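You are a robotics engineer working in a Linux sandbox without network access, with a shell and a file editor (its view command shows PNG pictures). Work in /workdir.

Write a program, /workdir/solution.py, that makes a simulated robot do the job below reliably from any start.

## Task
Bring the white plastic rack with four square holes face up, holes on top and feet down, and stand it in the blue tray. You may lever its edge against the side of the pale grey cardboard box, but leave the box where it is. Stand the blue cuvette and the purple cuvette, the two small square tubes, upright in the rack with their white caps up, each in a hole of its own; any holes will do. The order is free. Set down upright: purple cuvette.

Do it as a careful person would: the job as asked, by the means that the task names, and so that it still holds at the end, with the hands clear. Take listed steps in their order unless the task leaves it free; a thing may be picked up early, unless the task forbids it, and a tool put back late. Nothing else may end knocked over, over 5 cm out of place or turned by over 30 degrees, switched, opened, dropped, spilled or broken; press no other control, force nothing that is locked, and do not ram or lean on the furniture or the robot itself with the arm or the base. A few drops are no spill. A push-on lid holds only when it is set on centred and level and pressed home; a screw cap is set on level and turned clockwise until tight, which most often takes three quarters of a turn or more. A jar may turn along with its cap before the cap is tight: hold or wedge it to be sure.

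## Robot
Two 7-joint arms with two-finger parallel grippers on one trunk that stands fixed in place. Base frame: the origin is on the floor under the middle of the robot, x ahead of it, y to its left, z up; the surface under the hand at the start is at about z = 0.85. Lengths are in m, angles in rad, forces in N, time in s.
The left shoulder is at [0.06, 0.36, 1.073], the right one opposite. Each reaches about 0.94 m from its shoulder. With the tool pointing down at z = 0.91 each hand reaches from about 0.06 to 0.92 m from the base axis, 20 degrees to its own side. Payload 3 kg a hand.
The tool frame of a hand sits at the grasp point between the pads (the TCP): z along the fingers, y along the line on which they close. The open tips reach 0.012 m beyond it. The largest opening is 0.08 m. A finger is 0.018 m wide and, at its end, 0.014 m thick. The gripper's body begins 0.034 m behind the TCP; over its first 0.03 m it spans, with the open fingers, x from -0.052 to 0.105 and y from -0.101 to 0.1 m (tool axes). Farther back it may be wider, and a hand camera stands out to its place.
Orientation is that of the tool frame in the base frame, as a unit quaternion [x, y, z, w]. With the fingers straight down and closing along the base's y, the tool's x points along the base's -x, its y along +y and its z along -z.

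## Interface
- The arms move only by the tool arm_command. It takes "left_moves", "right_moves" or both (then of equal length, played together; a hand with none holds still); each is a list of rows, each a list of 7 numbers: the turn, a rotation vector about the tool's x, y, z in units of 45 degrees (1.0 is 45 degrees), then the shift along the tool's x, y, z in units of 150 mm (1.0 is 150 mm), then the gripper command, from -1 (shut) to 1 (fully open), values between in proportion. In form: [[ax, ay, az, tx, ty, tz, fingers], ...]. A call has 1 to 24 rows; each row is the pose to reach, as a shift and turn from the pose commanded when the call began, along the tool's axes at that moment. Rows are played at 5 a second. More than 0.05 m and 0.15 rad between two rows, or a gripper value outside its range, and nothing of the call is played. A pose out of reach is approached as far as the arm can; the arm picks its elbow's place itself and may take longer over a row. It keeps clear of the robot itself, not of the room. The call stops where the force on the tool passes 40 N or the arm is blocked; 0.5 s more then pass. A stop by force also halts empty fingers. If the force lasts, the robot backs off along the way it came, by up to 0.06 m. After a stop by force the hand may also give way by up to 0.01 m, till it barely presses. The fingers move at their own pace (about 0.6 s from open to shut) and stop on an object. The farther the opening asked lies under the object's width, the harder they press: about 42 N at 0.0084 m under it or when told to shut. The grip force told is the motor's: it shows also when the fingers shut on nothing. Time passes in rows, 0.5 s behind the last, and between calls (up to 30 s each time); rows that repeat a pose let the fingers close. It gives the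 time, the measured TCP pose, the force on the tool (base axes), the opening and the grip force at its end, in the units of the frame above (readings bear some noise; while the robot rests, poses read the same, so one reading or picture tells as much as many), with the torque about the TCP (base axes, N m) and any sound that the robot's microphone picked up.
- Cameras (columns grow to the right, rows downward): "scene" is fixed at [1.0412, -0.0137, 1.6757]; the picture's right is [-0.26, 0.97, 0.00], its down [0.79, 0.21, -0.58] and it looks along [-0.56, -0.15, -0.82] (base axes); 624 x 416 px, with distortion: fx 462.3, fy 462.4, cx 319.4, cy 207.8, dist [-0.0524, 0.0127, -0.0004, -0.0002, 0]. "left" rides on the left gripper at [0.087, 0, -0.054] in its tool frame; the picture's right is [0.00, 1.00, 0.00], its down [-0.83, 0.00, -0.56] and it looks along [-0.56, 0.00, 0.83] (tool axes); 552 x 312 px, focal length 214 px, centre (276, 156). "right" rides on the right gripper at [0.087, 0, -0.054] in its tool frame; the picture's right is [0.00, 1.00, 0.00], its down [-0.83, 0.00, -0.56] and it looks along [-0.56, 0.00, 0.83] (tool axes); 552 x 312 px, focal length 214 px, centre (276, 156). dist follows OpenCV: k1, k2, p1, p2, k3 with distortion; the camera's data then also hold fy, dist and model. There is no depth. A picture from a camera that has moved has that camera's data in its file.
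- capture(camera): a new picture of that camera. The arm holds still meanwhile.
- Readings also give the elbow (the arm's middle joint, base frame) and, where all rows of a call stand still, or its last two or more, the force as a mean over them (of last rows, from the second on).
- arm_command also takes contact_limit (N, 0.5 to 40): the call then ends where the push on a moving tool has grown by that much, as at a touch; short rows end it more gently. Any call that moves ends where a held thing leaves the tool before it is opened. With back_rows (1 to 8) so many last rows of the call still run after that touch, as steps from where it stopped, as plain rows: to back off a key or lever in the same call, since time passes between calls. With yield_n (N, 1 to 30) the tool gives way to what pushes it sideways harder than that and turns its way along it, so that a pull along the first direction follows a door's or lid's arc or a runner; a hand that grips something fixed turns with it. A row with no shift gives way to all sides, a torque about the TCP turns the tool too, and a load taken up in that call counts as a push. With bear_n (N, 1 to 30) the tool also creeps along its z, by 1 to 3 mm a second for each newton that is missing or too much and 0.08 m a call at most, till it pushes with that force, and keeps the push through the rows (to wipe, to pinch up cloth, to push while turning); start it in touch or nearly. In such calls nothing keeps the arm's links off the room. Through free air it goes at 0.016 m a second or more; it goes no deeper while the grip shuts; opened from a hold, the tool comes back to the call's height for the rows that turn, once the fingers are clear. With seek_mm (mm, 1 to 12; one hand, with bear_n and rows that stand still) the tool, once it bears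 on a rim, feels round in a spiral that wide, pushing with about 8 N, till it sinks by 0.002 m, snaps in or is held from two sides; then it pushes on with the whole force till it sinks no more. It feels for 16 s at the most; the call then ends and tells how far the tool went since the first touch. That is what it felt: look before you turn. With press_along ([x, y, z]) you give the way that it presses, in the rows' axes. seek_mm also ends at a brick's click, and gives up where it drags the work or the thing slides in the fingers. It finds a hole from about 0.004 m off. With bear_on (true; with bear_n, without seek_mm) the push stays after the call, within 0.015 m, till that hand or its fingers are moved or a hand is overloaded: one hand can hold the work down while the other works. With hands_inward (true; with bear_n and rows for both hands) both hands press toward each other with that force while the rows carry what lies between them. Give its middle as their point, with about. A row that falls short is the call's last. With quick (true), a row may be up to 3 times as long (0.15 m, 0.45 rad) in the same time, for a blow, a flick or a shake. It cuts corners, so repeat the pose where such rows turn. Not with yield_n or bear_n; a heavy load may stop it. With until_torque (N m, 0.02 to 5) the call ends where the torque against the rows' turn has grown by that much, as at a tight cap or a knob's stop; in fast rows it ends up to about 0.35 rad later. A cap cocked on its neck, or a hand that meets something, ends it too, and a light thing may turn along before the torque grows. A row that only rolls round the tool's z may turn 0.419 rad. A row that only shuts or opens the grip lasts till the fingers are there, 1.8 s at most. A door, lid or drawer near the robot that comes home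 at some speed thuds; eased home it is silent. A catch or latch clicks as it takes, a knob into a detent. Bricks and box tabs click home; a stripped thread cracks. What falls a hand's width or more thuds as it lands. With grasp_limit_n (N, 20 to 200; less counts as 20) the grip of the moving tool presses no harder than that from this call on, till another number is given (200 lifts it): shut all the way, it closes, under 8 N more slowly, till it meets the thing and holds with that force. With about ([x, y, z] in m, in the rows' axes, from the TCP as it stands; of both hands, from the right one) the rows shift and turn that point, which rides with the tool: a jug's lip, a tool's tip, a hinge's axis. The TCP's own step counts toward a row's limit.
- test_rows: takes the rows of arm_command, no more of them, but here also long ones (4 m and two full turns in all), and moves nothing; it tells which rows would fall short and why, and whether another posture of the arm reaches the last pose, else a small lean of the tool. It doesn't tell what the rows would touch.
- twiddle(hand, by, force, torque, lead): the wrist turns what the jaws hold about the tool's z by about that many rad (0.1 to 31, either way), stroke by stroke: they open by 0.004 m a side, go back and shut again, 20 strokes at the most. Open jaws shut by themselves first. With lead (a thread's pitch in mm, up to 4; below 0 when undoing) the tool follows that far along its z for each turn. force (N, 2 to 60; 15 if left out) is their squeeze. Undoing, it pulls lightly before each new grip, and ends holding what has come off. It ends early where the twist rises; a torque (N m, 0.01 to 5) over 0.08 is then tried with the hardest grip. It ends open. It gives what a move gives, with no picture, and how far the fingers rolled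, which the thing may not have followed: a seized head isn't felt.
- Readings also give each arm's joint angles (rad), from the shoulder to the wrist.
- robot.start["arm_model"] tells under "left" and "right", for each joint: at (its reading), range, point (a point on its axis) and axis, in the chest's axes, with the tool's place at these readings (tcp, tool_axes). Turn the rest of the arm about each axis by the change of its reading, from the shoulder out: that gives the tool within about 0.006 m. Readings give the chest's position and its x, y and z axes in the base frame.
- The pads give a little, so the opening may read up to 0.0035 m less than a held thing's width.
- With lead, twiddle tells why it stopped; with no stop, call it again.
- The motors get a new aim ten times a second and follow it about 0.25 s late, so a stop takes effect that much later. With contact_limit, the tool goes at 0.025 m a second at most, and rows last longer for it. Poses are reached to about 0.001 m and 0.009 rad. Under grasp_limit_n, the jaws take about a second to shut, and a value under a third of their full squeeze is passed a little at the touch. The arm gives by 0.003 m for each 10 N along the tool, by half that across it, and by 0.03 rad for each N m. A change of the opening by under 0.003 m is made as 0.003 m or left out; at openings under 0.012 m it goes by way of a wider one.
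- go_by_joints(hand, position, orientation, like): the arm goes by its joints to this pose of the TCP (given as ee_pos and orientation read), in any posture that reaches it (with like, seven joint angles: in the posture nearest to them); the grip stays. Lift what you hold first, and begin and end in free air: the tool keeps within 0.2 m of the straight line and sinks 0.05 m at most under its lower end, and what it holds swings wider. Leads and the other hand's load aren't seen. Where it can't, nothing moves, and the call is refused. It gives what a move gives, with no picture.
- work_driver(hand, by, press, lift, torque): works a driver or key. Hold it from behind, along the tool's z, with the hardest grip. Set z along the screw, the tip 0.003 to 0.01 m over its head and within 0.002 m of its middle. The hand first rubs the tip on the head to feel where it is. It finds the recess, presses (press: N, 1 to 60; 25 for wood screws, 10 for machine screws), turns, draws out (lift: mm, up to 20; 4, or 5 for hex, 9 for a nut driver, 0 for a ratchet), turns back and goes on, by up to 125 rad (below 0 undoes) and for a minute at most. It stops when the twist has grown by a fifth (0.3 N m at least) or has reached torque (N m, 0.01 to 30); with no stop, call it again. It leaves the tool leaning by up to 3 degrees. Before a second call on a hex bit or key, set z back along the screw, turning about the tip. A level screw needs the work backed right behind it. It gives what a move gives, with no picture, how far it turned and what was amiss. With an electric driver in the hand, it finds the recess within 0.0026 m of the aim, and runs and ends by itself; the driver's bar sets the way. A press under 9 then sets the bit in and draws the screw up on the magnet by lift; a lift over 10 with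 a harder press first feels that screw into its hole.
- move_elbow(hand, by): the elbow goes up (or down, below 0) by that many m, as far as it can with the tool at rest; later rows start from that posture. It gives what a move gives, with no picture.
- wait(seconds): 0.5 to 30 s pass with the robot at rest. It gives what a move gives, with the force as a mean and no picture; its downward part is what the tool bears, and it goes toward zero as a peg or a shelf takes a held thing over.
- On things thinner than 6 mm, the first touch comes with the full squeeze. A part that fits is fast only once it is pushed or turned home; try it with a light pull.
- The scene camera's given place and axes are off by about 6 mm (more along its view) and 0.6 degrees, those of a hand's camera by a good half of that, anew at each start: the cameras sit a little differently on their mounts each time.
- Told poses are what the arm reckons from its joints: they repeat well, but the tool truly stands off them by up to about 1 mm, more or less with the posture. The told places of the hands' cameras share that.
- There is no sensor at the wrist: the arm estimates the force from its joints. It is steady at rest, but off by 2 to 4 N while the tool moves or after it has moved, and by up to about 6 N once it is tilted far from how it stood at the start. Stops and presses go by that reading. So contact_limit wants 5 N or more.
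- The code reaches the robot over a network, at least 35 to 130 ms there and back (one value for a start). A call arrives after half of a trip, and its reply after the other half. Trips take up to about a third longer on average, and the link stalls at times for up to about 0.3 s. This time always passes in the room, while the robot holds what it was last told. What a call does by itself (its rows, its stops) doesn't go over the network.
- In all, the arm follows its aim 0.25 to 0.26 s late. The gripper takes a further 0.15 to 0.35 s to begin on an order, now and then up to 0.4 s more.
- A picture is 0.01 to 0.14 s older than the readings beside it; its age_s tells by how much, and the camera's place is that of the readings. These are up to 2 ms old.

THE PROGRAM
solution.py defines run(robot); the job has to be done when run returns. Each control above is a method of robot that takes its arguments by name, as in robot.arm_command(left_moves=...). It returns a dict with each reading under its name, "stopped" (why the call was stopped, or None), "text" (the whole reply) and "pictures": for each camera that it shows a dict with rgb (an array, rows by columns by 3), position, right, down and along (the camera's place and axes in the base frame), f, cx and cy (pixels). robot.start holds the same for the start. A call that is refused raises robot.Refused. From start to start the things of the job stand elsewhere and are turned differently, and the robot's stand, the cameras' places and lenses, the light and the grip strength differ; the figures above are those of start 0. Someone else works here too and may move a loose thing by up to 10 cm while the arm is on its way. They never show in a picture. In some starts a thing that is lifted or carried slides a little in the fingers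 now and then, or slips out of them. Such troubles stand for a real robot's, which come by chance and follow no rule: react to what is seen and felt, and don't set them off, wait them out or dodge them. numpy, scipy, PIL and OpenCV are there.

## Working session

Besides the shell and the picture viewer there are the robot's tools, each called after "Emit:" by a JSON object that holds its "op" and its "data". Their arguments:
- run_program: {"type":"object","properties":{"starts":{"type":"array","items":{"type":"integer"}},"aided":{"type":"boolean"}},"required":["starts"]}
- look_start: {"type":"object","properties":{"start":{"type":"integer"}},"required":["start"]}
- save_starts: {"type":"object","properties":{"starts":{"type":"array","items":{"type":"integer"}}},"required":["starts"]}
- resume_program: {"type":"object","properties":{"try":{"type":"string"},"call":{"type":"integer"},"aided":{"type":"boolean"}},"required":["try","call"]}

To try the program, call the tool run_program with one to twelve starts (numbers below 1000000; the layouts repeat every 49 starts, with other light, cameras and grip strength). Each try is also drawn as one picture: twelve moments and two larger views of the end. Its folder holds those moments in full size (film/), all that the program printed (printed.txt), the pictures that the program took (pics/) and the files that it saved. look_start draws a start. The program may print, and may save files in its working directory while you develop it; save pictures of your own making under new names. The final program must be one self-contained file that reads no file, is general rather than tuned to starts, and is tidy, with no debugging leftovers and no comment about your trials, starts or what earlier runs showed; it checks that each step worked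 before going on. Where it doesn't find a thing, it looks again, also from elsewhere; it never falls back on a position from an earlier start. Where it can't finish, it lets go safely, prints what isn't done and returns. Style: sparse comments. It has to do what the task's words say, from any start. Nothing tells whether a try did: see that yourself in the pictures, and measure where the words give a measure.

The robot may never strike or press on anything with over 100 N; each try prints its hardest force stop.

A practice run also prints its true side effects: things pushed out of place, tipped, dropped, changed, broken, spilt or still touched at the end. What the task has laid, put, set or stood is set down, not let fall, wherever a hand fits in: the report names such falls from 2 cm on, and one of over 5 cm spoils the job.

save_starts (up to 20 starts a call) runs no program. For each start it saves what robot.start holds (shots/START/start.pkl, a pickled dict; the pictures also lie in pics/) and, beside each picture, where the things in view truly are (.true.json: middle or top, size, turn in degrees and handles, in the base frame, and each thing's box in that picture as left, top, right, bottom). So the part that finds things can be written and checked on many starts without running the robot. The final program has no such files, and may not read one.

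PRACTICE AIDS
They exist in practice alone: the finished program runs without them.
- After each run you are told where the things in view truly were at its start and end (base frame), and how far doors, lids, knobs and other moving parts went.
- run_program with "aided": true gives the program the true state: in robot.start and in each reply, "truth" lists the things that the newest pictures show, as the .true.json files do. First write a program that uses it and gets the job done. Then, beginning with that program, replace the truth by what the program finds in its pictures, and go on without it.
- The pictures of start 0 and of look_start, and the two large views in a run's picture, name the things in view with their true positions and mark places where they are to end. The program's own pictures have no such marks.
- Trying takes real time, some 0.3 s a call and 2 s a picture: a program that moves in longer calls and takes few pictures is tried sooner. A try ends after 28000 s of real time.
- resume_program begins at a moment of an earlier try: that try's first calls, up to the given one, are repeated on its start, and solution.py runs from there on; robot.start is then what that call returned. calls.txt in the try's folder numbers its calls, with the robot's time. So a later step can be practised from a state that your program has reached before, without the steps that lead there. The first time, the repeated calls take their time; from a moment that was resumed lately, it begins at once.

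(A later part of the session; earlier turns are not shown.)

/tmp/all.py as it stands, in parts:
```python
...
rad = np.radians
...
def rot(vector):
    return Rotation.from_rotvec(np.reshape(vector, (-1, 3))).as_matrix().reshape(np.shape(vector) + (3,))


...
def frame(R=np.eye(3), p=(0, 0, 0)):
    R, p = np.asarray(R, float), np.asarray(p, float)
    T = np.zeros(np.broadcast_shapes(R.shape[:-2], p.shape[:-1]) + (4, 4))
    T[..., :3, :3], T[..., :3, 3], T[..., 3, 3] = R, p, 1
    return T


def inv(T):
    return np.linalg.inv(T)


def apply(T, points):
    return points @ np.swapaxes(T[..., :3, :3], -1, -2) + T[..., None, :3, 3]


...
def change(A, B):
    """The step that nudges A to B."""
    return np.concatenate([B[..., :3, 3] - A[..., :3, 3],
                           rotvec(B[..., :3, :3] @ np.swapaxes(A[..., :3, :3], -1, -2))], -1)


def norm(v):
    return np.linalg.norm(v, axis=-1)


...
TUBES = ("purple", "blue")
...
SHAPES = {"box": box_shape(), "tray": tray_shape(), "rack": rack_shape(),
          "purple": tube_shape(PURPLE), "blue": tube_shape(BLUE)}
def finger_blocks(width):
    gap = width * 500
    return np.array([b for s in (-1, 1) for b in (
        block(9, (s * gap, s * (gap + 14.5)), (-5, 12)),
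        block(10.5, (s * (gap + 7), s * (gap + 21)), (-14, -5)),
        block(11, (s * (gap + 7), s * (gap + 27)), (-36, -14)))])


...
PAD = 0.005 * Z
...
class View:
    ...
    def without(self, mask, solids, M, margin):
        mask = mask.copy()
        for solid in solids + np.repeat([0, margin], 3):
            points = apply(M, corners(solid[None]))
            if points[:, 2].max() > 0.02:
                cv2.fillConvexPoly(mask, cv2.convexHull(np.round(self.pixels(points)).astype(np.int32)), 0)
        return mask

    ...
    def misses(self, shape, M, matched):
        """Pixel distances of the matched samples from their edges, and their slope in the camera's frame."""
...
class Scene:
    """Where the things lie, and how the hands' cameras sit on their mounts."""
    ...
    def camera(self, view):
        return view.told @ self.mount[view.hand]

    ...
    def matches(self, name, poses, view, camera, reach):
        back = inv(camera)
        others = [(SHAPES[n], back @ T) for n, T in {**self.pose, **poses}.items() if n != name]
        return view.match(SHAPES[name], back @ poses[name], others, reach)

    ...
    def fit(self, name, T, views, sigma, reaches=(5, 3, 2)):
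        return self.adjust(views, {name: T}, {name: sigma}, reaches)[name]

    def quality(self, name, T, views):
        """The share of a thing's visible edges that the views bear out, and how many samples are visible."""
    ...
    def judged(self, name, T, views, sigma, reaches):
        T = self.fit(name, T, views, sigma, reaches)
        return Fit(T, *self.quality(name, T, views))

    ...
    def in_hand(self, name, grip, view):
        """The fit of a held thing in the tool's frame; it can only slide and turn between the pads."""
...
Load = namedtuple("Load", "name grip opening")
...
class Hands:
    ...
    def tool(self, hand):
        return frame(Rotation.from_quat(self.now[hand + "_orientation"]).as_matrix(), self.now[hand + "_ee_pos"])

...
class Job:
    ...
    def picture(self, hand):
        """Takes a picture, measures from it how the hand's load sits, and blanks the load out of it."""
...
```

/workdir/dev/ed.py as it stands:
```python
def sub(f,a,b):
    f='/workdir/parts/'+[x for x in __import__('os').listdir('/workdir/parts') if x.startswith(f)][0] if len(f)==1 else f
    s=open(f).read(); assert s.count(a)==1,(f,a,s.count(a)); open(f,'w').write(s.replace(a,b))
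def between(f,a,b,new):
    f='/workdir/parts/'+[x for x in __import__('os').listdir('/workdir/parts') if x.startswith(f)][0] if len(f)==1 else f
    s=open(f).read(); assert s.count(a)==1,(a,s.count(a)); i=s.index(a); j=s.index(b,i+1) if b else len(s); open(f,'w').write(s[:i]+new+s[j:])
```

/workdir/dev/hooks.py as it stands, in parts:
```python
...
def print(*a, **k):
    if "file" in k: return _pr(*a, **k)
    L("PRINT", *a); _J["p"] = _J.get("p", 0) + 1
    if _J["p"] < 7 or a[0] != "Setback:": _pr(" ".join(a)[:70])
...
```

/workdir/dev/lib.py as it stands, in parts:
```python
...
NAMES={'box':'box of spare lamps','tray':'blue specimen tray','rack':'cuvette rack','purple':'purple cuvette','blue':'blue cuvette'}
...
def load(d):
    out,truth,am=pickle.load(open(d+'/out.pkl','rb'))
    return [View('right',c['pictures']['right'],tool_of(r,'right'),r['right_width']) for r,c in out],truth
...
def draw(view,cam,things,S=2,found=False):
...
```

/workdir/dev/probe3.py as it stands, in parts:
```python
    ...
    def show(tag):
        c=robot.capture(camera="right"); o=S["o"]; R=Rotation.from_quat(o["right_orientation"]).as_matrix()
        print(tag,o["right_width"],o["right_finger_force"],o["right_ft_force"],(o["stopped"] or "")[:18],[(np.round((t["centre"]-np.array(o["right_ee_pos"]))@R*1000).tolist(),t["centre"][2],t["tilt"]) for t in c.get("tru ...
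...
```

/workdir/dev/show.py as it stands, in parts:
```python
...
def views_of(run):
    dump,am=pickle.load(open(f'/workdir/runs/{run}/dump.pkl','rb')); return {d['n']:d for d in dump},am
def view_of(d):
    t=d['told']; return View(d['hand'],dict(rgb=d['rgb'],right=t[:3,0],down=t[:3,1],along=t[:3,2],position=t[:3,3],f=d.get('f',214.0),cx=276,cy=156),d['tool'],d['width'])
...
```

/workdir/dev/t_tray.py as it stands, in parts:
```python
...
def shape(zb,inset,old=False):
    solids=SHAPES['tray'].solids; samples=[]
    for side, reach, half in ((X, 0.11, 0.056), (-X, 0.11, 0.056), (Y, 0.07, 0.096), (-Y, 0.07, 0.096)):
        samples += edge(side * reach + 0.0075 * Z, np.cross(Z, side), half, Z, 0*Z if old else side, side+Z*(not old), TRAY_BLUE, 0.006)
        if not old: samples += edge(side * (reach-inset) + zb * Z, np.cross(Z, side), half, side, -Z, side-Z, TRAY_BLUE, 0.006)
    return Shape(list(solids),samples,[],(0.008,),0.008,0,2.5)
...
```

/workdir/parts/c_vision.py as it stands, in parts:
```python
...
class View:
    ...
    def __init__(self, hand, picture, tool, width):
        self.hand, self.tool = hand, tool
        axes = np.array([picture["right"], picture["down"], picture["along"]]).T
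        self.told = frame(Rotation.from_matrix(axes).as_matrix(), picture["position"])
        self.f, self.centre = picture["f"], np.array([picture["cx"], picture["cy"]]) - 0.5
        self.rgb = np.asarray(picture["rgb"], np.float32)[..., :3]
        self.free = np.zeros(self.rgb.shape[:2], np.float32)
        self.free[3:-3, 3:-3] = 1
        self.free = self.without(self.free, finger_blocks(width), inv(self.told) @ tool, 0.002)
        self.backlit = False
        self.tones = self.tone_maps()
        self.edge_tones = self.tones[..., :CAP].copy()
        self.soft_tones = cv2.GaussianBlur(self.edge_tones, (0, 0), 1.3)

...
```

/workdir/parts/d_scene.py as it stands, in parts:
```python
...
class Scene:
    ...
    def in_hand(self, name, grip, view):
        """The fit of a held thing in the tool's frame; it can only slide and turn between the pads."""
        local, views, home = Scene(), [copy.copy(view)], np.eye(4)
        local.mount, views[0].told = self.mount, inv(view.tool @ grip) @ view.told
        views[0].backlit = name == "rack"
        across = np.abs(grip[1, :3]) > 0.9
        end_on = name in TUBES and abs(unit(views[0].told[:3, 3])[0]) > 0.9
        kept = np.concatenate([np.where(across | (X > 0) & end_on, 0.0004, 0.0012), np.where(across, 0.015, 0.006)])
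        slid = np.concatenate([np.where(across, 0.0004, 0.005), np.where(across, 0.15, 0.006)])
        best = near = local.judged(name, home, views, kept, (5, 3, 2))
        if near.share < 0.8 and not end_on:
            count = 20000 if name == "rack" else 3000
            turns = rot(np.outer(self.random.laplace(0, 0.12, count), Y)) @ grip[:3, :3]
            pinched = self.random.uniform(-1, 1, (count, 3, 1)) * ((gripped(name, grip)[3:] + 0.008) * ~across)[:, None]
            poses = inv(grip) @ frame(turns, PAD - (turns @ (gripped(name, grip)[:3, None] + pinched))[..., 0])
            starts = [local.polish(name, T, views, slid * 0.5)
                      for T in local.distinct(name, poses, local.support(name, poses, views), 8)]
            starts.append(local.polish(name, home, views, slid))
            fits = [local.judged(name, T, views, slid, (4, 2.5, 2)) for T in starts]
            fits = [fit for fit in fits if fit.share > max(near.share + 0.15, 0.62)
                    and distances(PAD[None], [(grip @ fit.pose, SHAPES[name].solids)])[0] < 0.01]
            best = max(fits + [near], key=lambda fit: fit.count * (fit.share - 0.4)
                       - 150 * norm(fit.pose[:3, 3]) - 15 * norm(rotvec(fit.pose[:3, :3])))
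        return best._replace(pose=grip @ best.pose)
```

View /tmp/a.png

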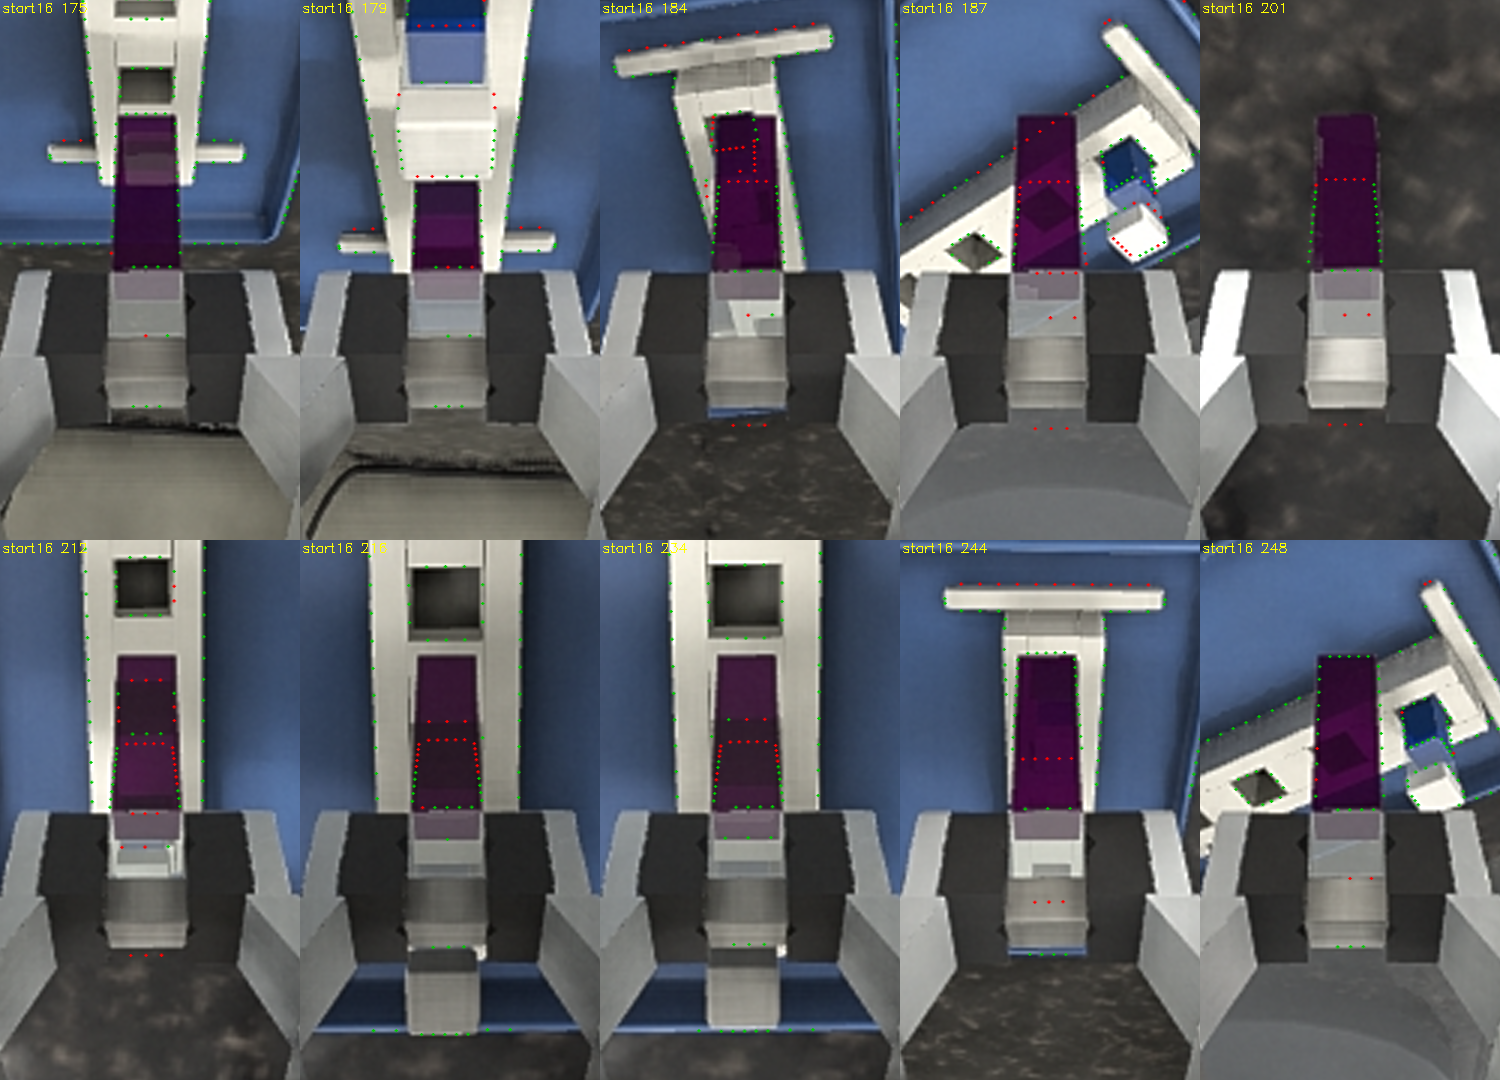

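```bash
cd /workdir; grep -n "" runs/023_start34/log.txt | sed -n 19,52p | cut -c1-250
```

```text
19:  57.8 c039 lower -0.6 
20:  63.9 c044 refit rack d[-1.1 -0.9 -0.4] r[ 0.1 -0.  -0.2] q0.93/130 ERR[-0.2 -0.2 -0.6] tilt0 
21:  63.9 c045 plan_pick right blue at (460.5 -124.6 856.1|x 0.00 1.00 0.00 z -0.00 -0.00 1.00) tool (460.5 -103.3 865.1|x 0.00 0.97 -0.26 z 0.00 -0.26 -0.97) grip (-18.3 -0.0 14.2|x 0.97 -0.00 -0.26 z -0.26 0.00 -0.97) open 0.031 
22:  70.6 c048 refit blue d[-0.4 -0.5  0. ] r[ 0.  -0.   1.2] q0.70/52 ERR[ 0.1 -1.1  0.1] tilt89 
23:  70.6 c048 seek blue 1v (459.3 -124.8 856.4|x 0.01 1.00 0.00 z -0.00 -0.00 1.00) q0.71/52 ERR[-0.7 -0.8  0.4] tilt89 
24:  72.0 c050    arm_command right {'contact_limit': 9} z0.8655 e1.33 w0.0308 0.1 [2.0, -1.1, 0.4] []
25:  74.8 c051    arm_command right {'grasp_limit_n': 28} z0.8652 e1.33 w0.0123 29.9 [1.9, -1.3, 0.4] []
26:  78.5 c053 in_hand blue (-18.3 -0.2 13.4|x 0.96 0.01 -0.26 z -0.26 -0.00 -0.96) d[-0.2 -0.2 -0.7] r[0.1 0.4 0.3] q0.72/25 ERR[-0.  -0.6  0.5] tilt89 
27:  78.5 c053 way_to NONE (520.9 -138.1 932.1|x -0.01 0.26 0.96 z 0.00 0.96 -0.26) q[-0.6  0.4  1.3  2.3 -0.8  1.  -3.6] 
28:  78.5 c053 way_to NONE (486.8 -137.0 932.1|x 0.13 0.23 0.96 z 0.48 0.83 -0.26) q[-0.6  0.4  1.3  2.3 -0.8  1.  -3.6] 
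29:  78.5 c054 plan_place right bench (520.8 -130.0 876.0|x 0.00 0.00 1.00 z -1.00 0.00 0.00) tool (512.7 -130.1 932.1|x 0.26 0.01 0.96 z 0.96 -0.00 -0.26) top 1.052 
30:  88.0 c058 in_hand blue (-18.0 -0.4 14.0|x 0.96 0.01 -0.26 z -0.26 -0.00 -0.96) d[ 0.2 -0.3  0.6] r[-0.   0.1 -0. ] q0.79/25 ERR[-0.5 -0.8 -1. ] tilt1 
31:  88.0 c059    arm_command right {'contact_limit': 9} z0.9205 e1.36 w0.0123 30.6 [1.5, 0.4, 2.6] []
32:  90.0 c061 in_hand blue (-17.9 -0.0 14.4|x 0.96 0.01 -0.26 z -0.26 -0.00 -0.96) d[0.2 0.4 0.4] r[0.  0.  0.2] q0.75/25 ERR[ 0.4  0.  -0.8] tilt1 
33:  90.0 c062    arm_command right {'contact_limit': 6} z0.8962 e1.34 w0.0123 29.6 [1.7, -0.9, 1.3] ["stopped in row 23 (right hand): the force on the tool changed by as much as was asked; the commanded pose now lies on the row's line, as far along 
34:  95.3 c062 lower -0.9 
35: 101.1 c067 refit blue d[-0.2  0.1  0. ] r[-0.  -0.   1.7] q0.83/52 ERR[-0.4  0.1  0. ] tilt0 
36: 108.0 c071    go_by_joints right {} z1.2201 e1.37 w0.0512 0.1 [3.3, -0.3, 1.1] []
37: 114.3 c072 plan_pick right blue at (520.6 -129.9 876.0|x -0.00 0.00 1.00 z -1.00 -0.03 -0.00) tool (520.6 -129.9 885.0|x 0.03 -1.00 0.00 z 0.00 -0.00 -1.00) grip (0.0 0.0 9.0|x -0.00 -0.00 -1.00 z 0.00 1.00 -0.00) open 0.031 
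38: 120.5 c075 refit blue d[ 0.7  0.3 -0. ] r[ 0.  -0.1  0.4] q0.88/52 ERR[ 0.4  0.5 -0. ] tilt0 
39: 120.5 c076    arm_command right {'contact_limit': 9} z0.8853 e1.37 w0.0311 0.0 [3.6, -1.9, 1.0] []
40: 124.9 c079    arm_command right {'grasp_limit_n': 28} z0.8855 e1.37 w0.0120 30.4 [3.5, -2.2, 1.3] []
41: 128.3 c081 in_hand blue (-3.4 -0.2 4.3|x 0.37 0.01 -0.93 z -0.02 1.00 0.00) d[-3.5 -0.2 -5.2] r[  0.4 -22.    1. ] q0.83/33 ERR[ 0.8 -7.3 -0.6] tilt6 
42: 128.3 c082 plan_place right bench (520.8 -130.0 876.0|x 0.00 0.00 1.00 z -1.00 0.00 0.00) tool (520.7 -131.6 916.3|x 0.02 -0.93 0.37 z -0.00 -0.37 -0.93) top 0.921 
43: 130.7 c084 in_hand blue (-2.9 0.3 4.3|x 0.37 0.01 -0.93 z -0.02 1.00 0.00) d[0.5 0.5 0. ] r[-0.1  0.4  0. ] q0.86/30 ERR[-0.1 -7.5  2.7] tilt16 
44: 130.7 c085    arm_command right {'contact_limit': 9} z0.9045 e1.36 w0.0120 30.1 [3.1, -0.5, 0.3] []
45: 132.7 c087 in_hand blue (-3.2 -0.4 4.6|x 0.37 0.01 -0.93 z -0.02 1.00 0.00) d[-0.3 -0.6  0.3] r[-0.  -0.3  0. ] q0.81/35 ERR[ 0.3 -6.5  2.2] tilt16 
46: 132.7 c088    arm_command right {'contact_limit': 6} z0.8843 e1.35 w0.0120 29.9 [2.2, -1.5, 1.9] ["stopped in row 20 (right hand): the force on the tool changed by as much as was asked; the commanded pose now lies on the row's line, as far along 
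47: 137.5 c088 lower 3.2 
48: 143.5 c093 refit blue d[0.7 6.1 1.5] r[ 0.4 -0.6 -1. ] q0.51/52 ERR[  0.5 -21.9  21.5] tilt89 
49: 143.5 c093 seek blue 1v (520.9 -104.6 860.2|x -0.02 1.00 -0.01 z 0.10 0.01 0.99) q0.94/52 ERR[-0.1 -2.6  4.2] tilt89 
50: 143.5 c094 plan_pick right blue at (521.5 -123.9 877.5|x -0.01 -0.01 1.00 z -1.00 0.02 -0.01) tool (521.4 -124.0 886.5|x 1.00 -0.02 0.01 z 0.01 0.01 -1.00) grip (0.0 -0.0 9.0|x -0.00 0.00 -1.00 z -1.00 0.00 0.00) open 0.031 
51: 148.1 c096 refit blue d[ 0.4  1.3 -0. ] r[ 0.  -0.   1.3] q0.27/52 ERR[  0.9 -20.6  21.5] tilt89 
52: 148.1 c096 seek blue 1v (521.2 -102.4 856.4|x -0.01 1.00 0.00 z -0.00 -0.00 1.00) q0.92/60 ERR[ 0.2 -0.4  0.4] tilt89 
```

```bash
cd /workdir; cat > /tmp/t.py <<'E'
exec(open('/workdir/dev/show.py').read().split("if __name__")[0])
np.set_printoptions(precision=2,suppress=True,linewidth=200)
D,_=views_of('023_start34'); ims=[]
for k in (81,84,87):
    d=D[k]; v=view_of(d); t=d['truth'][NAMES['blue']]; c=apply(inv(d['tool']),np.array([t['centre']]))[0]
    print(k,'true centre in tool',c*1000,t['tilt'],t.get('yaw'))
    sc=Scene(); sc.mount=d['mount']
    g0=D[81]['held']['right'][1]
    for ang in (-6,6):
        g=frame(rot(rad(ang)*Y)@g0[:3,:3],c*(1,0,1))
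        local,views=Scene(),[copy.copy(v)]; local.mount=sc.mount; views[0].told=inv(v.tool@g)@v.told
        across=np.abs(g[1,:3])>0.9
        slid = np.concatenate([np.where(across, 0.0004, 0.005), np.where(across, 0.15, 0.006)])
        q0=local.quality('blue',np.eye(4),views)
        f=local.judged('blue',np.eye(4),views,slid,(4,2.5,2)); G=g@f.pose
        print('  ',ang,'q0 %.2f/%d'%q0,'fit %.2f/%d'%f[1:],G[:3,3]*1000,G[:3,0])
        if ang==-6 and k<87: ims.append(draw(v,v.told@d['mount']['right'],{'blue':d['tool']@G},4)[150*4:,236*4:316*4])
    if k<87: ims.append(draw(v,v.told@d['mount']['right'],{'blue':d['tool']@D[84]['held']['right'][1]},4)[150*4:,236*4:316*4])
cv2.imwrite('/tmp/a.png',np.hstack(ims))
E
OMP_NUM_THREADS=1 python3 /tmp/t.py
```

```text
81 true centre in tool [-10.71   0.22   3.73] 6 92.0
   -6 q0 0.74/19 fit 0.77/20 [-10.38  -0.28   3.44] [ 0.08  0.   -1.  ]
   6 q0 0.42/21 fit 0.50/23 [-9.38 -0.26  4.73] [-0.11  0.   -0.99]
84 true centre in tool [-10.81   0.08   4.03] 16 91.0
   -6 q0 0.78/19 fit 0.80/19 [-11.87   0.16   4.72] [ 0.06  0.   -1.  ]
   6 q0 0.44/21 fit 0.80/19 [-13.35   0.15   5.81] [ 0.03  0.   -1.  ]
87 true centre in tool [-10.09  -0.23   4.27] 16 91.0
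   -6 q0 0.65/22 fit 0.86/22 [-10.91  -0.45   4.2 ] [ 0.08  0.   -1.  ]
   6 q0 0.31/22 fit 0.85/22 [-12.18  -0.42   5.19] [ 0.05 -0.   -1.  ]
```

View /tmp/a.png

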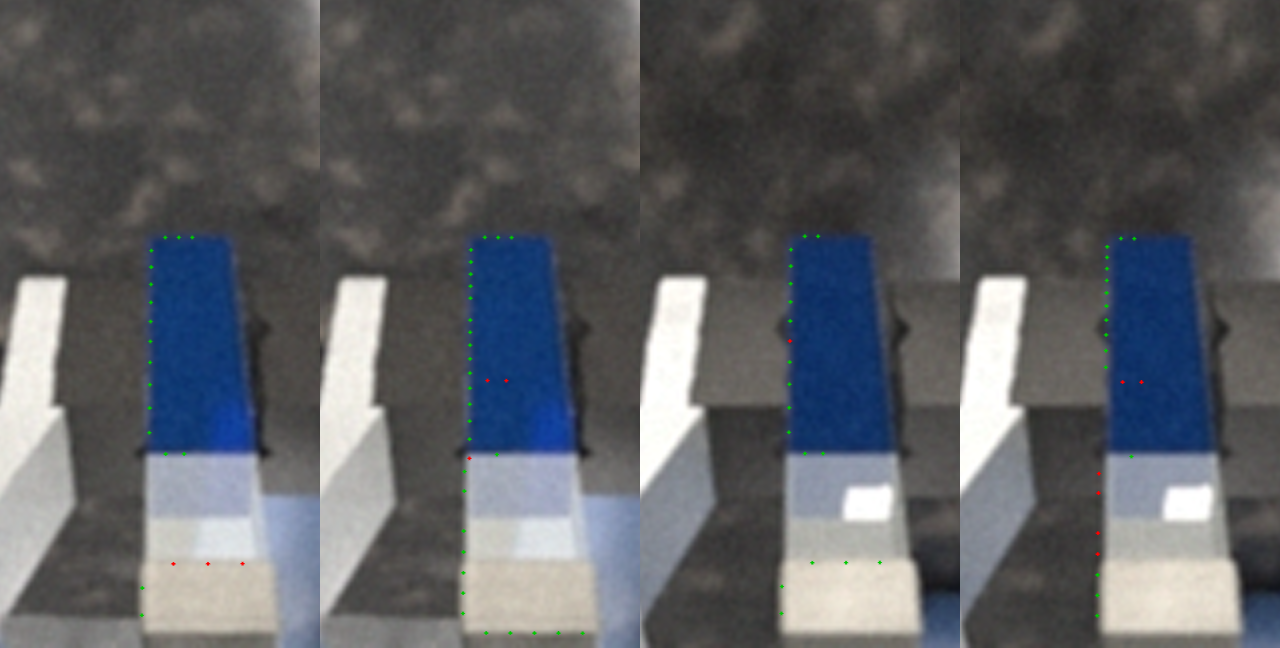

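```bash
cd /workdir; cat > dev/handset.py <<'E'
exec(open('/workdir/dev/show.py').read().split("if __name__")[0])
np.set_printoptions(precision=1,suppress=True,linewidth=200)
S=[]
for run in sorted(glob.glob('runs/*/dump.pkl')):
    run=run.split('/')[1]
    if int(run[:3])<11: continue
    try: D,_=views_of(run)
    except Exception: continue
    seq=None
    for k,d in D.items():
        if d['hand'] not in d['held']: seq=None; continue
        name=d['held'][d['hand']][0]; t=(d['truth'] or {}).get(NAMES[name])
        if name not in TUBES: seq=None; continue
        if seq is None or seq['name']!=name: seq=dict(run=run,name=name,first=d['held'][d['hand']][1],views=[]); S.append(seq)
        if t: seq['views'].append(dict(d,c=apply(inv(d['tool']),np.array([t['centre']]))[0],tilt=t['tilt'],truth=None))
S=[s for s in S if s['views']]
pickle.dump(S,open('/tmp/handset.pkl','wb')); print(len(S),sum(len(s['views']) for s in S))
for s in S:
    c0=s['first'][:3,3]
    for d in s['views']:
        if norm((d['c']-c0)[[0,2]])>0.004: print(s['run'],d['n'],s['name'],'grip',s['first'][:3,0].round(1),c0*1000,'->',d['c']*1000,'tilt',d['tilt'],'expected %.0f'%np.degrees(np.arccos((d['tool']@s['first'])[2,0])),d['width']); c0=d['c']
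E
OMP_NUM_THREADS=1 python3 dev/handset.py
```

```text
222 788
015_start32 195 blue grip [-0. -0. -1.] [-0.2 -0.  14.1] -> [ 5.4  0.6 13.2] tilt 6 expected 0 0.012
015_start32 246 purple grip [ 0.9 -0.  -0.3] [-17.3   0.   16.8] -> [-31.4  -0.2  20.6] tilt 0 expected 1 0.012
016_start34 458 purple grip [ 0.9 -0.  -0.4] [-13.4  -0.   16.5] -> [-17.9   0.7  18.5] tilt 89 expected 90 0.0123
016_start40 137 purple grip [ 0. -0. -1.] [ 0.4  0.  14.3] -> [-7.1  0.  11.4] tilt 6 expected 0 0.012
016_start45 82 blue grip [ 0. -0. -1.] [-0.2  0.  13.6] -> [-4.8  0.2 11.3] tilt 2 expected 1 0.012
021_start0 106 purple grip [ 0.9  0.  -0.4] [-16.6   0.   17.6] -> [-9.9  0.1 31.7] tilt 33 expected 0 0.012
021_start10 54 blue grip [ 0.9  0.  -0.4] [-15.5  -0.   17.6] -> [-12.3   0.1  21.7] tilt 82 expected 90 0.0126
021_start12 77 blue grip [-0. -0. -1.] [-0.6  0.   9.2] -> [-14.7   1.5   9.4] tilt 31 expected 0 0.0105
021_start45 108 blue grip [ 0. -0. -1.] [ 0.  -0.   8.9] -> [ 0.   0.  14.3] tilt 0 expected 0 0.012
021_start45 136 purple grip [ 0.9 -0.  -0.4] [-16.1   0.   17.9] -> [-12.4  -0.7  26.5] tilt 76 expected 90 0.0123
021_start5 78 blue grip [ 0. -0. -1.] [ 0.4 -0.   8.5] -> [4.8 1.1 3.2] tilt 3 expected 0 0.0119
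021_start8 160 purple grip [ 0.  0. -1.] [-0.1  0.   8.8] -> [ 1.1 -0.3 12.8] tilt 1 expected 1 0.012
023_start26 126 blue grip [ 0. -0. -1.] [-0.1 -0.   9.3] -> [ 1.2 -0.1 13.2] tilt 14 expected 14 0.012
023_start34 81 blue grip [-0. -0. -1.] [0.1 0.  9.5] -> [-10.7   0.2   3.7] tilt 6 expected 0 0.012
023_start41 179 blue grip [-0. -0. -1.] [-0.1 -0.   8.7] -> [-2.  -0.3  4.8] tilt 3 expected 0 0.012
```

```bash
cd /workdir; cat > dev/t_hand2.py <<'E'
exec(open('/workdir/dev/show.py').read().split("if __name__")[0])
import time,types
np.set_printoptions(precision=1,suppress=True,linewidth=200)
S=pickle.load(open('/tmp/handset.pkl','rb')); part,mode=int(sys.argv[1]),sys.argv[2]
g=np.random.default_rng(5); E=[]; t0=time.time()
for n,s in enumerate(S):
    a,r,th=g.uniform(0,6.28),g.uniform(0.004,0.013),g.normal(0,0.09)
    if n%2!=part: continue
    first=s['first']
    if mode=='slid':
        if first[2,0]>-0.7: continue
        first=frame(p=PAD+r*np.array([np.cos(a),0,np.sin(a)]))@frame(rot(th*Y))@frame(p=-PAD)@first
    job=Job.__new__(Job); job.scene=Scene(); job.hands=types.SimpleNamespace()
    hand=s['views'][0]['hand']; job.hands.held={hand:Load(s['name'],first,0.03,*[first]*(len(Load._fields)-3))}
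    for i,d in enumerate(s['views'][:2 if mode=='slid' else 9]):
        job.scene.mount=d['mount']; job.scene.pose=dict(d['pose']); v=view_of(d); job.hands.capture=lambda h:v
        job.picture(hand); G=job.hands.held[hand].grip
        e=(G[:3,3]-d['c'])*1000; tilt=np.degrees(np.arccos((d['tool']@G)[2,0])); dt=abs(tilt-d['tilt']); E.append((norm(e[[0,2]]),dt))
        if norm(e[[0,2]])>3.5 or dt>4: print(s['run'],d['n'],s['name'],'#%d'%i,e,'tilt %.0f/%d'%(tilt,d['tilt']),G[:3,0],G[:3,3]*1000)
E=np.array(E); print('N',len(E),'bad',((E[:,0]>3.5)|(E[:,1]>4)).sum(),'pos',np.percentile(E[:,0],[50,90,97]),'tilt',np.percentile(E[:,1],[50,90,97]),'%.0fs'%(time.time()-t0))
E
cat > dev/th.sh <<'E'
export OMP_NUM_THREADS=1
for m in $*; do for p in 0 1; do timeout 280 python3 dev/t_hand2.py $p $m > /tmp/th_$m$p.txt 2>&1 & done; wait; echo == $m; cat /tmp/th_${m}0.txt /tmp/th_${m}1.txt | sort | tail -${N:-30}; done
E
sh dev/th.sh real slid
```

```text
== real
021_start12 88 blue #3 [22.1  0.9 -6.6] tilt 24/30 [ 0.4  0.  -0.9] [7.3 0.5 2.6]
021_start12 91 blue #4 [19.6  0.1 -6.3] tilt 23/31 [ 0.4  0.  -0.9] [6.3 0.4 2.5]
021_start12 94 blue #5 [20.2 -1.8 -6.3] tilt 23/31 [ 0.4  0.  -0.9] [ 6.5 -0.2  2.5]
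021_start12 97 blue #6 [21.4 -1.7 -6.6] tilt 2/56 [ 0.4  0.  -0.9] [ 7.1 -0.5  2.1]
021_start45 108 blue #1 [-3.4  0.1  2.6] tilt 5/0 [-0.1 -0.  -1. ] [-3.4  0.2 16.9]
021_start45 110 blue #2 [-3.9 -0.1  2.8] tilt 2/3 [-0.1 -0.  -1. ] [-3.3  0.2 16.2]
021_start45 136 purple #0 [-3.7  0.7 -8.6] tilt 90/76 [ 0.9 -0.  -0.4] [-16.1   0.   17.9]
021_start5 104 blue #5 [-3.  -0.6  2.4] tilt 1/3 [ 0.  0. -1.] [1.3 0.1 5.6]
021_start5 78 blue #0 [-4.8 -1.   3.7] tilt 0/3 [-0.  0. -1.] [0.  0.1 6.9]
021_start5 81 blue #1 [-4.1 -0.7  3.1] tilt 0/3 [-0.  0. -1.] [ 0.2 -0.2  6.3]
021_start5 85 blue #2 [-4.3 -0.7  2.6] tilt 1/3 [-0.  0. -1.] [ 0.8 -0.2  6.3]
021_start5 89 blue #3 [-3.4  0.1  2.3] tilt 0/4 [-0.  0. -1.] [ 0.8 -0.2  5.9]
021_start5 97 blue #4 [-3.  -0.1  2.4] tilt 1/3 [ 0.  0. -1.] [ 1.  -0.1  5.5]
023_start16 179 purple #2 [ 1.4  0.  -8.1] tilt 32/1 [ 0.3  0.  -1. ] [ 3.3 -0.4 13.3]
023_start16 184 purple #3 [ 1.4  0.1 -8.6] tilt 16/15 [ 0.3  0.  -1. ] [ 3.6 -0.6 13.2]
023_start16 187 purple #4 [ 2.1 -0.3 -8. ] tilt 15/15 [ 0.3  0.  -1. ] [ 4.2 -1.1 13.7]
023_start16 197 purple #5 [ 2.2 -0.5 -8.8] tilt 16/15 [ 0.3  0.  -1. ] [ 4.  -0.2 13. ]
023_start16 201 purple #6 [-1.9  0.2 -6.4] tilt 7/31 [ 0.4  0.  -0.9] [ 0.4 -0.1 14.9]
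023_start16 212 purple #7 [-1.3 -1.2 -6.2] tilt 1/38 [ 0.4 -0.  -0.9] [ 0.9  0.3 15.6]
023_start26 119 blue #0 [-0.9 -0.1  4.5] tilt 10/1 [ 0.2 -0.  -1. ] [-0.3  0.1 12.7]
023_start26 122 blue #1 [1.7 0.2 2.6] tilt 2/10 [ 0.2  0.  -1. ] [ 2.8 -0.6 15.5]
023_start26 126 blue #2 [ 2.2 -0.   2.3] tilt 2/14 [ 0.2  0.  -1. ] [ 3.5 -0.1 15.5]
023_start34 81 blue #0 [ 7.3 -0.5  0.6] tilt 22/6 [ 0.4  0.  -0.9] [-3.4 -0.2  4.3]
023_start34 84 blue #1 [7.9 0.2 0.3] tilt 1/16 [ 0.4  0.  -0.9] [-2.9  0.3  4.3]
023_start34 87 blue #2 [ 6.9 -0.2  0.4] tilt 0/16 [ 0.4  0.  -0.9] [-3.2 -0.4  4.6]
023_start41 83 purple #0 [-1.6 -0.6  0.1] tilt 90/86 [ 1.  -0.  -0.3] [-18.   -0.   15.9]
023_start41 90 purple #1 [-1.2  1.4 -1.6] tilt 0/7 [ 1.  -0.  -0.3] [-18.   -0.   15.9]
023_start41 94 purple #2 [-0.9  1.1 -1.3] tilt 0/7 [ 1.  -0.  -0.3] [-18.   -0.   15.9]
N 345 bad 31 pos [1.1 2.8 9.9] tilt [0.7 2.9 7.9] 53s
N 372 bad 33 pos [1.1 3.  6.9] tilt [0.7 2.4 8.1] 50s
== slid
021_start12 197 purple #1 [ 1.7 -1.3  2. ] tilt 13/1 [ 0.2  0.  -1. ] [ 3.8 -0.2  9. ]
021_start12 77 blue #0 [16.5 -1.8  2.1] tilt 30/31 [ 0.5  0.  -0.9] [ 1.8 -0.3 11.6]
021_start12 80 blue #1 [16.9 -2.1  2.5] tilt 18/43 [ 0.5  0.  -0.9] [ 1.9 -0.1 11.6]
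021_start34 106 blue #0 [-5.2 -0.1  7.6] tilt 5/0 [ 0.1 -0.  -1. ] [-4.1 -0.7 16.4]
021_start34 109 blue #1 [-5.4 -0.7  7.3] tilt 6/0 [ 0.1 -0.  -1. ] [-4.   0.  16.3]
021_start45 284 blue #0 [-9.5 -0.3  9.7] tilt 25/0 [-0.4 -0.  -0.9] [-9.  0. 18.]
021_start45 288 blue #1 [-8.9  0.1  9.6] tilt 24/1 [-0.4 -0.  -0.9] [-8.1 -0.  18. ]
021_start45 380 purple #0 [ 7.2 -0.2 -1.1] tilt 16/1 [ 0.3 -0.  -1. ] [ 8.3 -0.   8.4]
021_start45 387 purple #1 [ 7.6  0.3 -0.4] tilt 17/1 [ 0.3  0.  -1. ] [ 8.3 -0.6  8.8]
021_start5 78 blue #0 [-3.3 -1.   2. ] tilt 1/3 [-0. -0. -1.] [1.5 0.1 5.2]
021_start5 81 blue #1 [-3.  -0.7  2.1] tilt 0/3 [ 0.  0. -1.] [ 1.3 -0.2  5.3]
021_start8 101 blue #0 [5.2 0.4 0.4] tilt 16/0 [ 0.3  0.  -1. ] [ 6.4 -0.3  9.5]
021_start8 104 blue #1 [6.5 0.1 0.4] tilt 16/0 [ 0.3  0.  -1. ] [ 7.  -0.5  8.8]
023_start0 101 blue #0 [-2.6  0.   5.4] tilt 6/0 [ 0.1 -0.  -1. ] [-2.6 -0.1 14.8]
023_start11 172 purple #0 [-0.5 -1.   4. ] tilt 7/1 [ 0.1  0.  -1. ] [ 3.  -0.1 12.9]
023_start11 175 purple #1 [1.2 0.1 4.3] tilt 8/1 [ 0.1  0.  -1. ] [ 3.7  0.  13. ]
023_start12 101 blue #1 [ 0.4 -0.2  2.6] tilt 13/0 [ 0.2  0.  -1. ] [ 2.5 -0.1 11.7]
023_start12 98 blue #0 [0.2 0.4 3. ] tilt 13/0 [ 0.2  0.  -1. ] [ 2.4  0.2 11.4]
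023_start26 119 blue #0 [-0.8 -0.1  4.4] tilt 10/1 [ 0.2 -0.  -1. ] [-0.2  0.1 12.6]
023_start26 122 blue #1 [2.3 0.  2.2] tilt 2/10 [ 0.2 -0.  -1. ] [ 3.4 -0.7 15.1]
023_start26 199 purple #0 [ 1.6 -0.2  2.9] tilt 10/0 [ 0.2 -0.  -1. ] [ 0.8  0.1 12.3]
023_start26 202 purple #1 [1.2 0.1 3.3] tilt 11/1 [ 0.2 -0.  -1. ] [ 0.9  0.2 12.4]
023_start3 76 blue #0 [-3.5  0.1  2.6] tilt 3/0 [-0.1 -0.  -1. ] [-3.5 -0.1 12. ]
023_start3 79 blue #1 [-3.4  0.4  2.7] tilt 3/0 [-0.1 -0.  -1. ] [-3.  -0.5 11.9]
023_start34 198 purple #0 [1.3 0.5 3.4] tilt 11/0 [ 0.2  0.  -1. ] [ 0.9  0.4 12.2]
023_start34 202 purple #1 [1.5 0.8 3.6] tilt 11/0 [ 0.2  0.  -1. ] [ 1.4 -0.  12.6]
023_start34 81 blue #0 [ 7.2 -0.5  0.6] tilt 22/6 [ 0.4  0.  -0.9] [-3.5 -0.2  4.4]
023_start34 84 blue #1 [7.9 0.1 0.3] tilt 1/16 [ 0.4  0.  -0.9] [-2.9  0.2  4.4]
N 109 bad 30 pos [1.5 5.8 7.3] tilt [ 1.3  9.9 15.2] 42s
N 113 bad 33 pos [ 1.7  8.7 13.9] tilt [ 1.1 10.2 17.4] 45s
```

```bash
cd /workdir; cat > /tmp/e3.py <<'E'
exec(open('dev/ed.py').read())
sub('c','''        self.free = np.zeros(self.rgb.shape[:2], np.float32)
        self.free[3:-3, 3:-3] = 1
        self.free = self.without(self.free, finger_blocks(width), inv(self.told) @ tool, 0.002)
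''','''        self.whole = np.zeros(self.rgb.shape[:2], np.float32)
        self.whole[3:-3, 3:-3] = 1
        self.free = self.without(self.whole, finger_blocks(width), inv(self.told) @ tool, 0.002)
''')
sub('d','''        views[0].backlit = name == "rack"
''','''        views[0].backlit, views[0].free = name == "rack", view.free if name == "rack" else view.whole
        local.pose = {n: inv(view.tool @ grip) @ T for n, T in self.pose.items() if n in TUBES}
''')
E
python3 /tmp/e3.py; N=2 sh dev/th.sh real slid
cat > /tmp/t.py <<'E'
exec(open('/workdir/dev/show.py').read().split("if __name__")[0])
np.set_printoptions(precision=2,suppress=True,linewidth=200)
S=pickle.load(open('/tmp/handset.pkl','rb')); R={}
for s in S:
    g=s['first']
    for d in s['views'][:2]:
        if norm((d['c']-g[:3,3])[[0,2]])>0.003: continue
        v=view_of(d); v.free=v.whole
        local=Scene(); local.mount=d['mount']; v.told=inv(v.tool@g)@v.told
        across=np.abs(g[1,:3])>0.9
        if across[0]: continue
        slid = np.concatenate([np.where(across, 0.0004, 0.01), np.where(across, 0.3, 0.006)])
        f=local.judged(s['name'],np.eye(4),[v],slid,(4,2.5,2,2)); G=g@f.pose
        key=(s['name'],'top' if g[2,0]<-0.7 else 'end' if g[0,0]>0.7 else 'other')
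        R.setdefault(key,[]).append([*((G[:3,3]-d['c'])[[0,2]]*1000),np.degrees(change(g,G)[4]),f.share,f.count])
for k,r in R.items(): r=np.array(r); print(k,len(r),'median',np.median(r,0),'p5',np.percentile(r,5,0),'p95',np.percentile(r,95,0))
E
OMP_NUM_THREADS=1 python3 /tmp/t.py
```

```text
== real
N 345 bad 23 pos [1.  2.5 3.9] tilt [0.7 1.7 5.8] 42s
N 372 bad 24 pos [1.1 2.4 4.7] tilt [0.7 1.8 7.9] 41s
== slid
N 109 bad 20 pos [1.3 4.5 6.9] tilt [ 0.9  6.8 10.1] 39s
N 113 bad 23 pos [ 1.2  5.  10.5] tilt [0.7 7.1 9.7] 39s
('blue', 'end') 93 median [-1.04  0.61  0.36  0.78 52.  ] p5 [-4.39 -1.04 -1.46  0.37 44.  ] p95 [ 1.64  3.83  2.73  0.9  52.  ]
('blue', 'top') 95 median [-0.77  0.27  1.13  0.86 52.  ] p5 [-3.01 -1.47 -1.02  0.66 52.  ] p95 [ 1.16  1.39  4.53  0.94 52.  ]
('purple', 'end') 89 median [-1.33  1.2   0.39  0.66 52.  ] p5 [-5.68 -1.29 -2.1   0.37 44.  ] p95 [ 1.31  4.55  4.84  0.84 52.  ]
('purple', 'top') 108 median [-0.59  0.18  1.41  0.87 52.  ] p5 [-2.49 -1.71 -2.3   0.7  42.  ] p95 [ 1.57  1.31  5.52  0.94 52.  ]
('blue', 'other') 10 median [ 0.62 -1.17  0.92  0.87 52.  ] p5 [ 0.07 -2.31 -1.05  0.81 42.  ] p95 [ 2.54 -0.11  4.09  0.88 52.  ]
('purple', 'other') 6 median [-2.12  1.02 -2.08  0.88 52.  ] p5 [-4.41  0.37 -2.19  0.44 52.  ] p95 [-1.01  2.86 -1.17  0.94 52.  ]
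```

```bash
cd /workdir; cat /tmp/th_real?.txt | sort | grep -v "#[2-9]" | cut -c1-120; cat > /tmp/t.py <<'E'
exec(open('/workdir/dev/show.py').read().split("if __name__")[0])
np.set_printoptions(precision=2,suppress=True,linewidth=200)
S=pickle.load(open('/tmp/handset.pkl','rb')); R={}
for s in S:
    g=s['first']
    if g[2,0]>-0.7: continue
    for d in s['views'][:3]:
        if norm((d['c']-g[:3,3])[[0,2]])>0.002: continue
        v=view_of(d); v.free=v.whole; sh=SHAPES[s['name']]
        local=Scene(); local.mount=d['mount']; v.told=inv(v.tool@g)@v.told
        across=np.abs(g[1,:3])>0.9
        sig = np.concatenate([np.where(across, 0.0006, 0.01), np.where(across, 0.003, 0.003)])
        T=local.fit(s['name'],np.eye(4),[v],sig,(4,2.5,2,2)); cam=local.camera(v)
        m=local.matches(s['name'],{s['name']:T},v,cam,2.5); miss,_,_=v.misses(sh,inv(cam)@T,m)
        p=sh.point[m.index]; al=np.abs(sh.along[m.index,0])>0.5
        cl=np.where(al,np.where(p[:,0]>0.018,'capside',np.where(p[:,0]>-0.009,'side_hi','side_lo')),np.where(p[:,0]<-0.02,'foot',np.where(p[:,0]<0.01,'level',np.where(p[:,0]<0.02,'caplow','captop'))))
        for c in set(cl):
            k=cl==c; good=k&(m.strength>0.25)
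            R.setdefault((s['name'],c),[]).append((k.sum(),good.sum()/k.sum(),np.median(miss[good]) if good.any() else np.nan))
for k in sorted(R):
    r=np.array(R[k]); print(k,len(r),'n %.1f found %.2f'%(r[:,0].mean(),r[:,1].mean()),'miss',np.nanpercentile(r[:,2],[5,25,50,75,95]))
E
OMP_NUM_THREADS=1 python3 /tmp/t.py
```

```text
015_start32 391 purple #0 [-3.1 -0.4  0.3] tilt 0/11 [ 0.2  0.  -1. ] [-3.2 -0.4 13. ]
015_start32 396 purple #1 [-2.7 -0.3  0.3] tilt 0/10 [ 0.2 -0.  -1. ] [-2.9 -0.4 13.2]
016_start34 458 purple #0 [ 4.5 -0.7 -2. ] tilt 90/89 [ 0.9 -0.  -0.4] [-13.4  -0.   16.5]
016_start34 461 purple #1 [ 3.8 -0.7 -2.3] tilt 0/1 [ 0.9 -0.  -0.4] [-13.6   0.3  16.2]
016_start45 163 purple #0 [ 0.3 -0.3 -0.1] tilt 0/5 [-0.  0. -1.] [-0.1 -0.  12.4]
021_start0 103 purple #0 [-1.3 -0.  -1.6] tilt 90/85 [ 0.9  0.  -0.4] [-16.6   0.   17.6]
021_start0 106 purple #1 [ -6.8  -0.1 -14.1] tilt 0/33 [ 0.9  0.  -0.4] [-16.6   0.   17.6]
021_start1 131 purple #0 [-3.1 -0.3  5.4] tilt 9/1 [ 0.2  0.  -1. ] [-1.9 -0.9 12.8]
021_start1 136 purple #1 [-2.9 -0.1  6. ] tilt 3/6 [ 0.2  0.  -1. ] [-1.7 -0.7 12.7]
021_start10 54 blue #0 [-3.1 -0.1 -4.1] tilt 90/82 [ 0.9  0.  -0.4] [-15.5  -0.   17.6]
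021_start10 62 blue #1 [-2.7  0.  -4.9] tilt 0/8 [ 0.9  0.  -0.4] [-15.5  -0.   17.6]
021_start12 77 blue #0 [ 7.4 -1.9 -7.5] tilt 17/31 [-0.3  0.  -1. ] [-7.4 -0.4  1.9]
021_start12 80 blue #1 [ 7.2 -2.1 -6.8] tilt 30/43 [-0.3  0.  -1. ] [-7.8 -0.2  2.3]
021_start45 108 blue #1 [0.8 0.3 4.1] tilt 10/0 [ 0.2  0.  -1. ] [ 0.9  0.4 18.4]
021_start45 136 purple #0 [-3.7  0.7 -8.6] tilt 90/76 [ 0.9 -0.  -0.4] [-16.1   0.   17.9]
023_start41 83 purple #0 [-1.6 -0.6  0.1] tilt 90/86 [ 1.  -0.  -0.3] [-18.   -0.   15.9]
023_start41 90 purple #1 [-1.   1.2 -0.8] tilt 0/7 [ 1.  -0.  -0.3] [-17.7  -0.2  16.7]
023_start7 165 purple #0 [-1.4 -0.2  1.5] tilt 1/6 [ 0. -0. -1.] [-0.3  0.1  9.5]
023_start7 168 purple #1 [1.1 0.5 4.6] tilt 13/2 [ 0.3 -0.  -1. ] [ 2.1  0.  12.8]
N 345 bad 23 pos [1.  2.5 3.9] tilt [0.7 1.7 5.8] 42s
N 372 bad 24 pos [1.1 2.4 4.7] tilt [0.7 1.8 7.9] 41s
('blue', np.str_('caplow')) 124 n 3.0 found 0.81 miss [-1.72 -0.5   0.1   0.75  1.93]
('blue', np.str_('capside')) 124 n 4.0 found 0.96 miss [-0.91 -0.59 -0.39 -0.14  0.33]
('blue', np.str_('captop')) 124 n 14.8 found 0.86 miss [-0.59 -0.2  -0.04  0.11  0.53]
('blue', np.str_('foot')) 124 n 5.0 found 0.96 miss [-0.99 -0.17 -0.07  0.    0.14]
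('blue', np.str_('level')) 124 n 5.0 found 0.99 miss [-1.27 -0.46 -0.09  0.02  0.15]
('blue', np.str_('side_hi')) 124 n 10.0 found 0.96 miss [-0.27  0.02  0.16  0.35  0.58]
('blue', np.str_('side_lo')) 124 n 10.0 found 0.94 miss [-0.25  0.    0.19  0.36  0.55]
('purple', np.str_('caplow')) 144 n 3.0 found 0.83 miss [-0.87 -0.14  0.09  0.88  2.07]
('purple', np.str_('capside')) 144 n 4.0 found 0.93 miss [-1.   -0.62 -0.26  0.12  0.74]
('purple', np.str_('captop')) 144 n 13.4 found 0.87 miss [-0.44 -0.15 -0.05  0.08  1.17]
('purple', np.str_('foot')) 144 n 5.0 found 0.96 miss [-0.64 -0.12 -0.06 -0.02  0.1 ]
('purple', np.str_('level')) 144 n 5.0 found 0.98 miss [-1.8  -0.99 -0.22 -0.04  0.11]
('purple', np.str_('side_hi')) 144 n 10.0 found 0.98 miss [-0.26  0.1   0.21  0.35  0.56]
('purple', np.str_('side_lo')) 144 n 10.0 found 0.96 miss [-0.26  0.01  0.18  0.35  0.62]
```

```bash
cd /workdir; cat > dev/see_hand.py <<'E'
exec(open('/workdir/dev/show.py').read().split("if __name__")[0])
np.set_printoptions(precision=2,suppress=True,linewidth=200)
S=pickle.load(open('/tmp/handset.pkl','rb')); ims=[]
for a in sys.argv[1:]:
    run,k=a.split(':')
    s,d=next((s,d) for s in S if s['run']==run for d in s['views'] if d['n']==int(k))
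    v=view_of(d); sc=Scene(); sc.mount=d['mount']; sc.pose=dict(d['pose']); f=sc.in_hand(s['name'],s['first'],v); v.free=v.whole
    print(a,'true',d['c']*1000,d['tilt'],'fit',f.pose[:3,3]*1000,f.pose[:3,0],'%.2f/%d'%f[1:])
    im=draw(v,v.told@d['mount'][d['hand']],{s['name']:d['tool']@f.pose},4)[135*4:305*4,246*4:306*4].copy(); cv2.putText(im,a[4:],(2,12),0,0.45,(0,255,255),1); ims.append(im)
cv2.imwrite('/tmp/a.png',np.hstack(ims))
E
OMP_NUM_THREADS=1 python3 dev/see_hand.py 021_start1:131 021_start45:108 023_start7:168 021_start0:106 021_start45:136 021_start10:62
```

```text
021_start1:131 true [ 1.28 -0.54  7.4 ] 1 fit [-1.87 -0.85 12.81] [ 0.17  0.02 -0.99] 0.71/52
021_start45:108 true [ 0.01  0.04 14.3 ] 0 fit [ 2.87  0.31 16.94] [ 0.2  -0.01 -0.98] 0.71/52
023_start7:168 true [ 0.97 -0.47  8.2 ] 2 fit [4.18 0.15 5.33] [ 0.13  0.   -0.99] 0.75/52
021_start0:106 true [-9.85  0.09 31.73] 33 fit [-15.92  -0.38  19.18] [ 0.91 -0.   -0.41] 0.30/52
021_start45:136 true [-12.36  -0.73  26.5 ] 76 fit [-16.1   -0.31  17.88] [ 0.91 -0.   -0.42] 0.25/44
021_start10:62 true [-12.77  -0.01  22.5 ] 8 fit [-15.76   0.13  16.96] [ 0.91  0.   -0.42] 0.30/44
```

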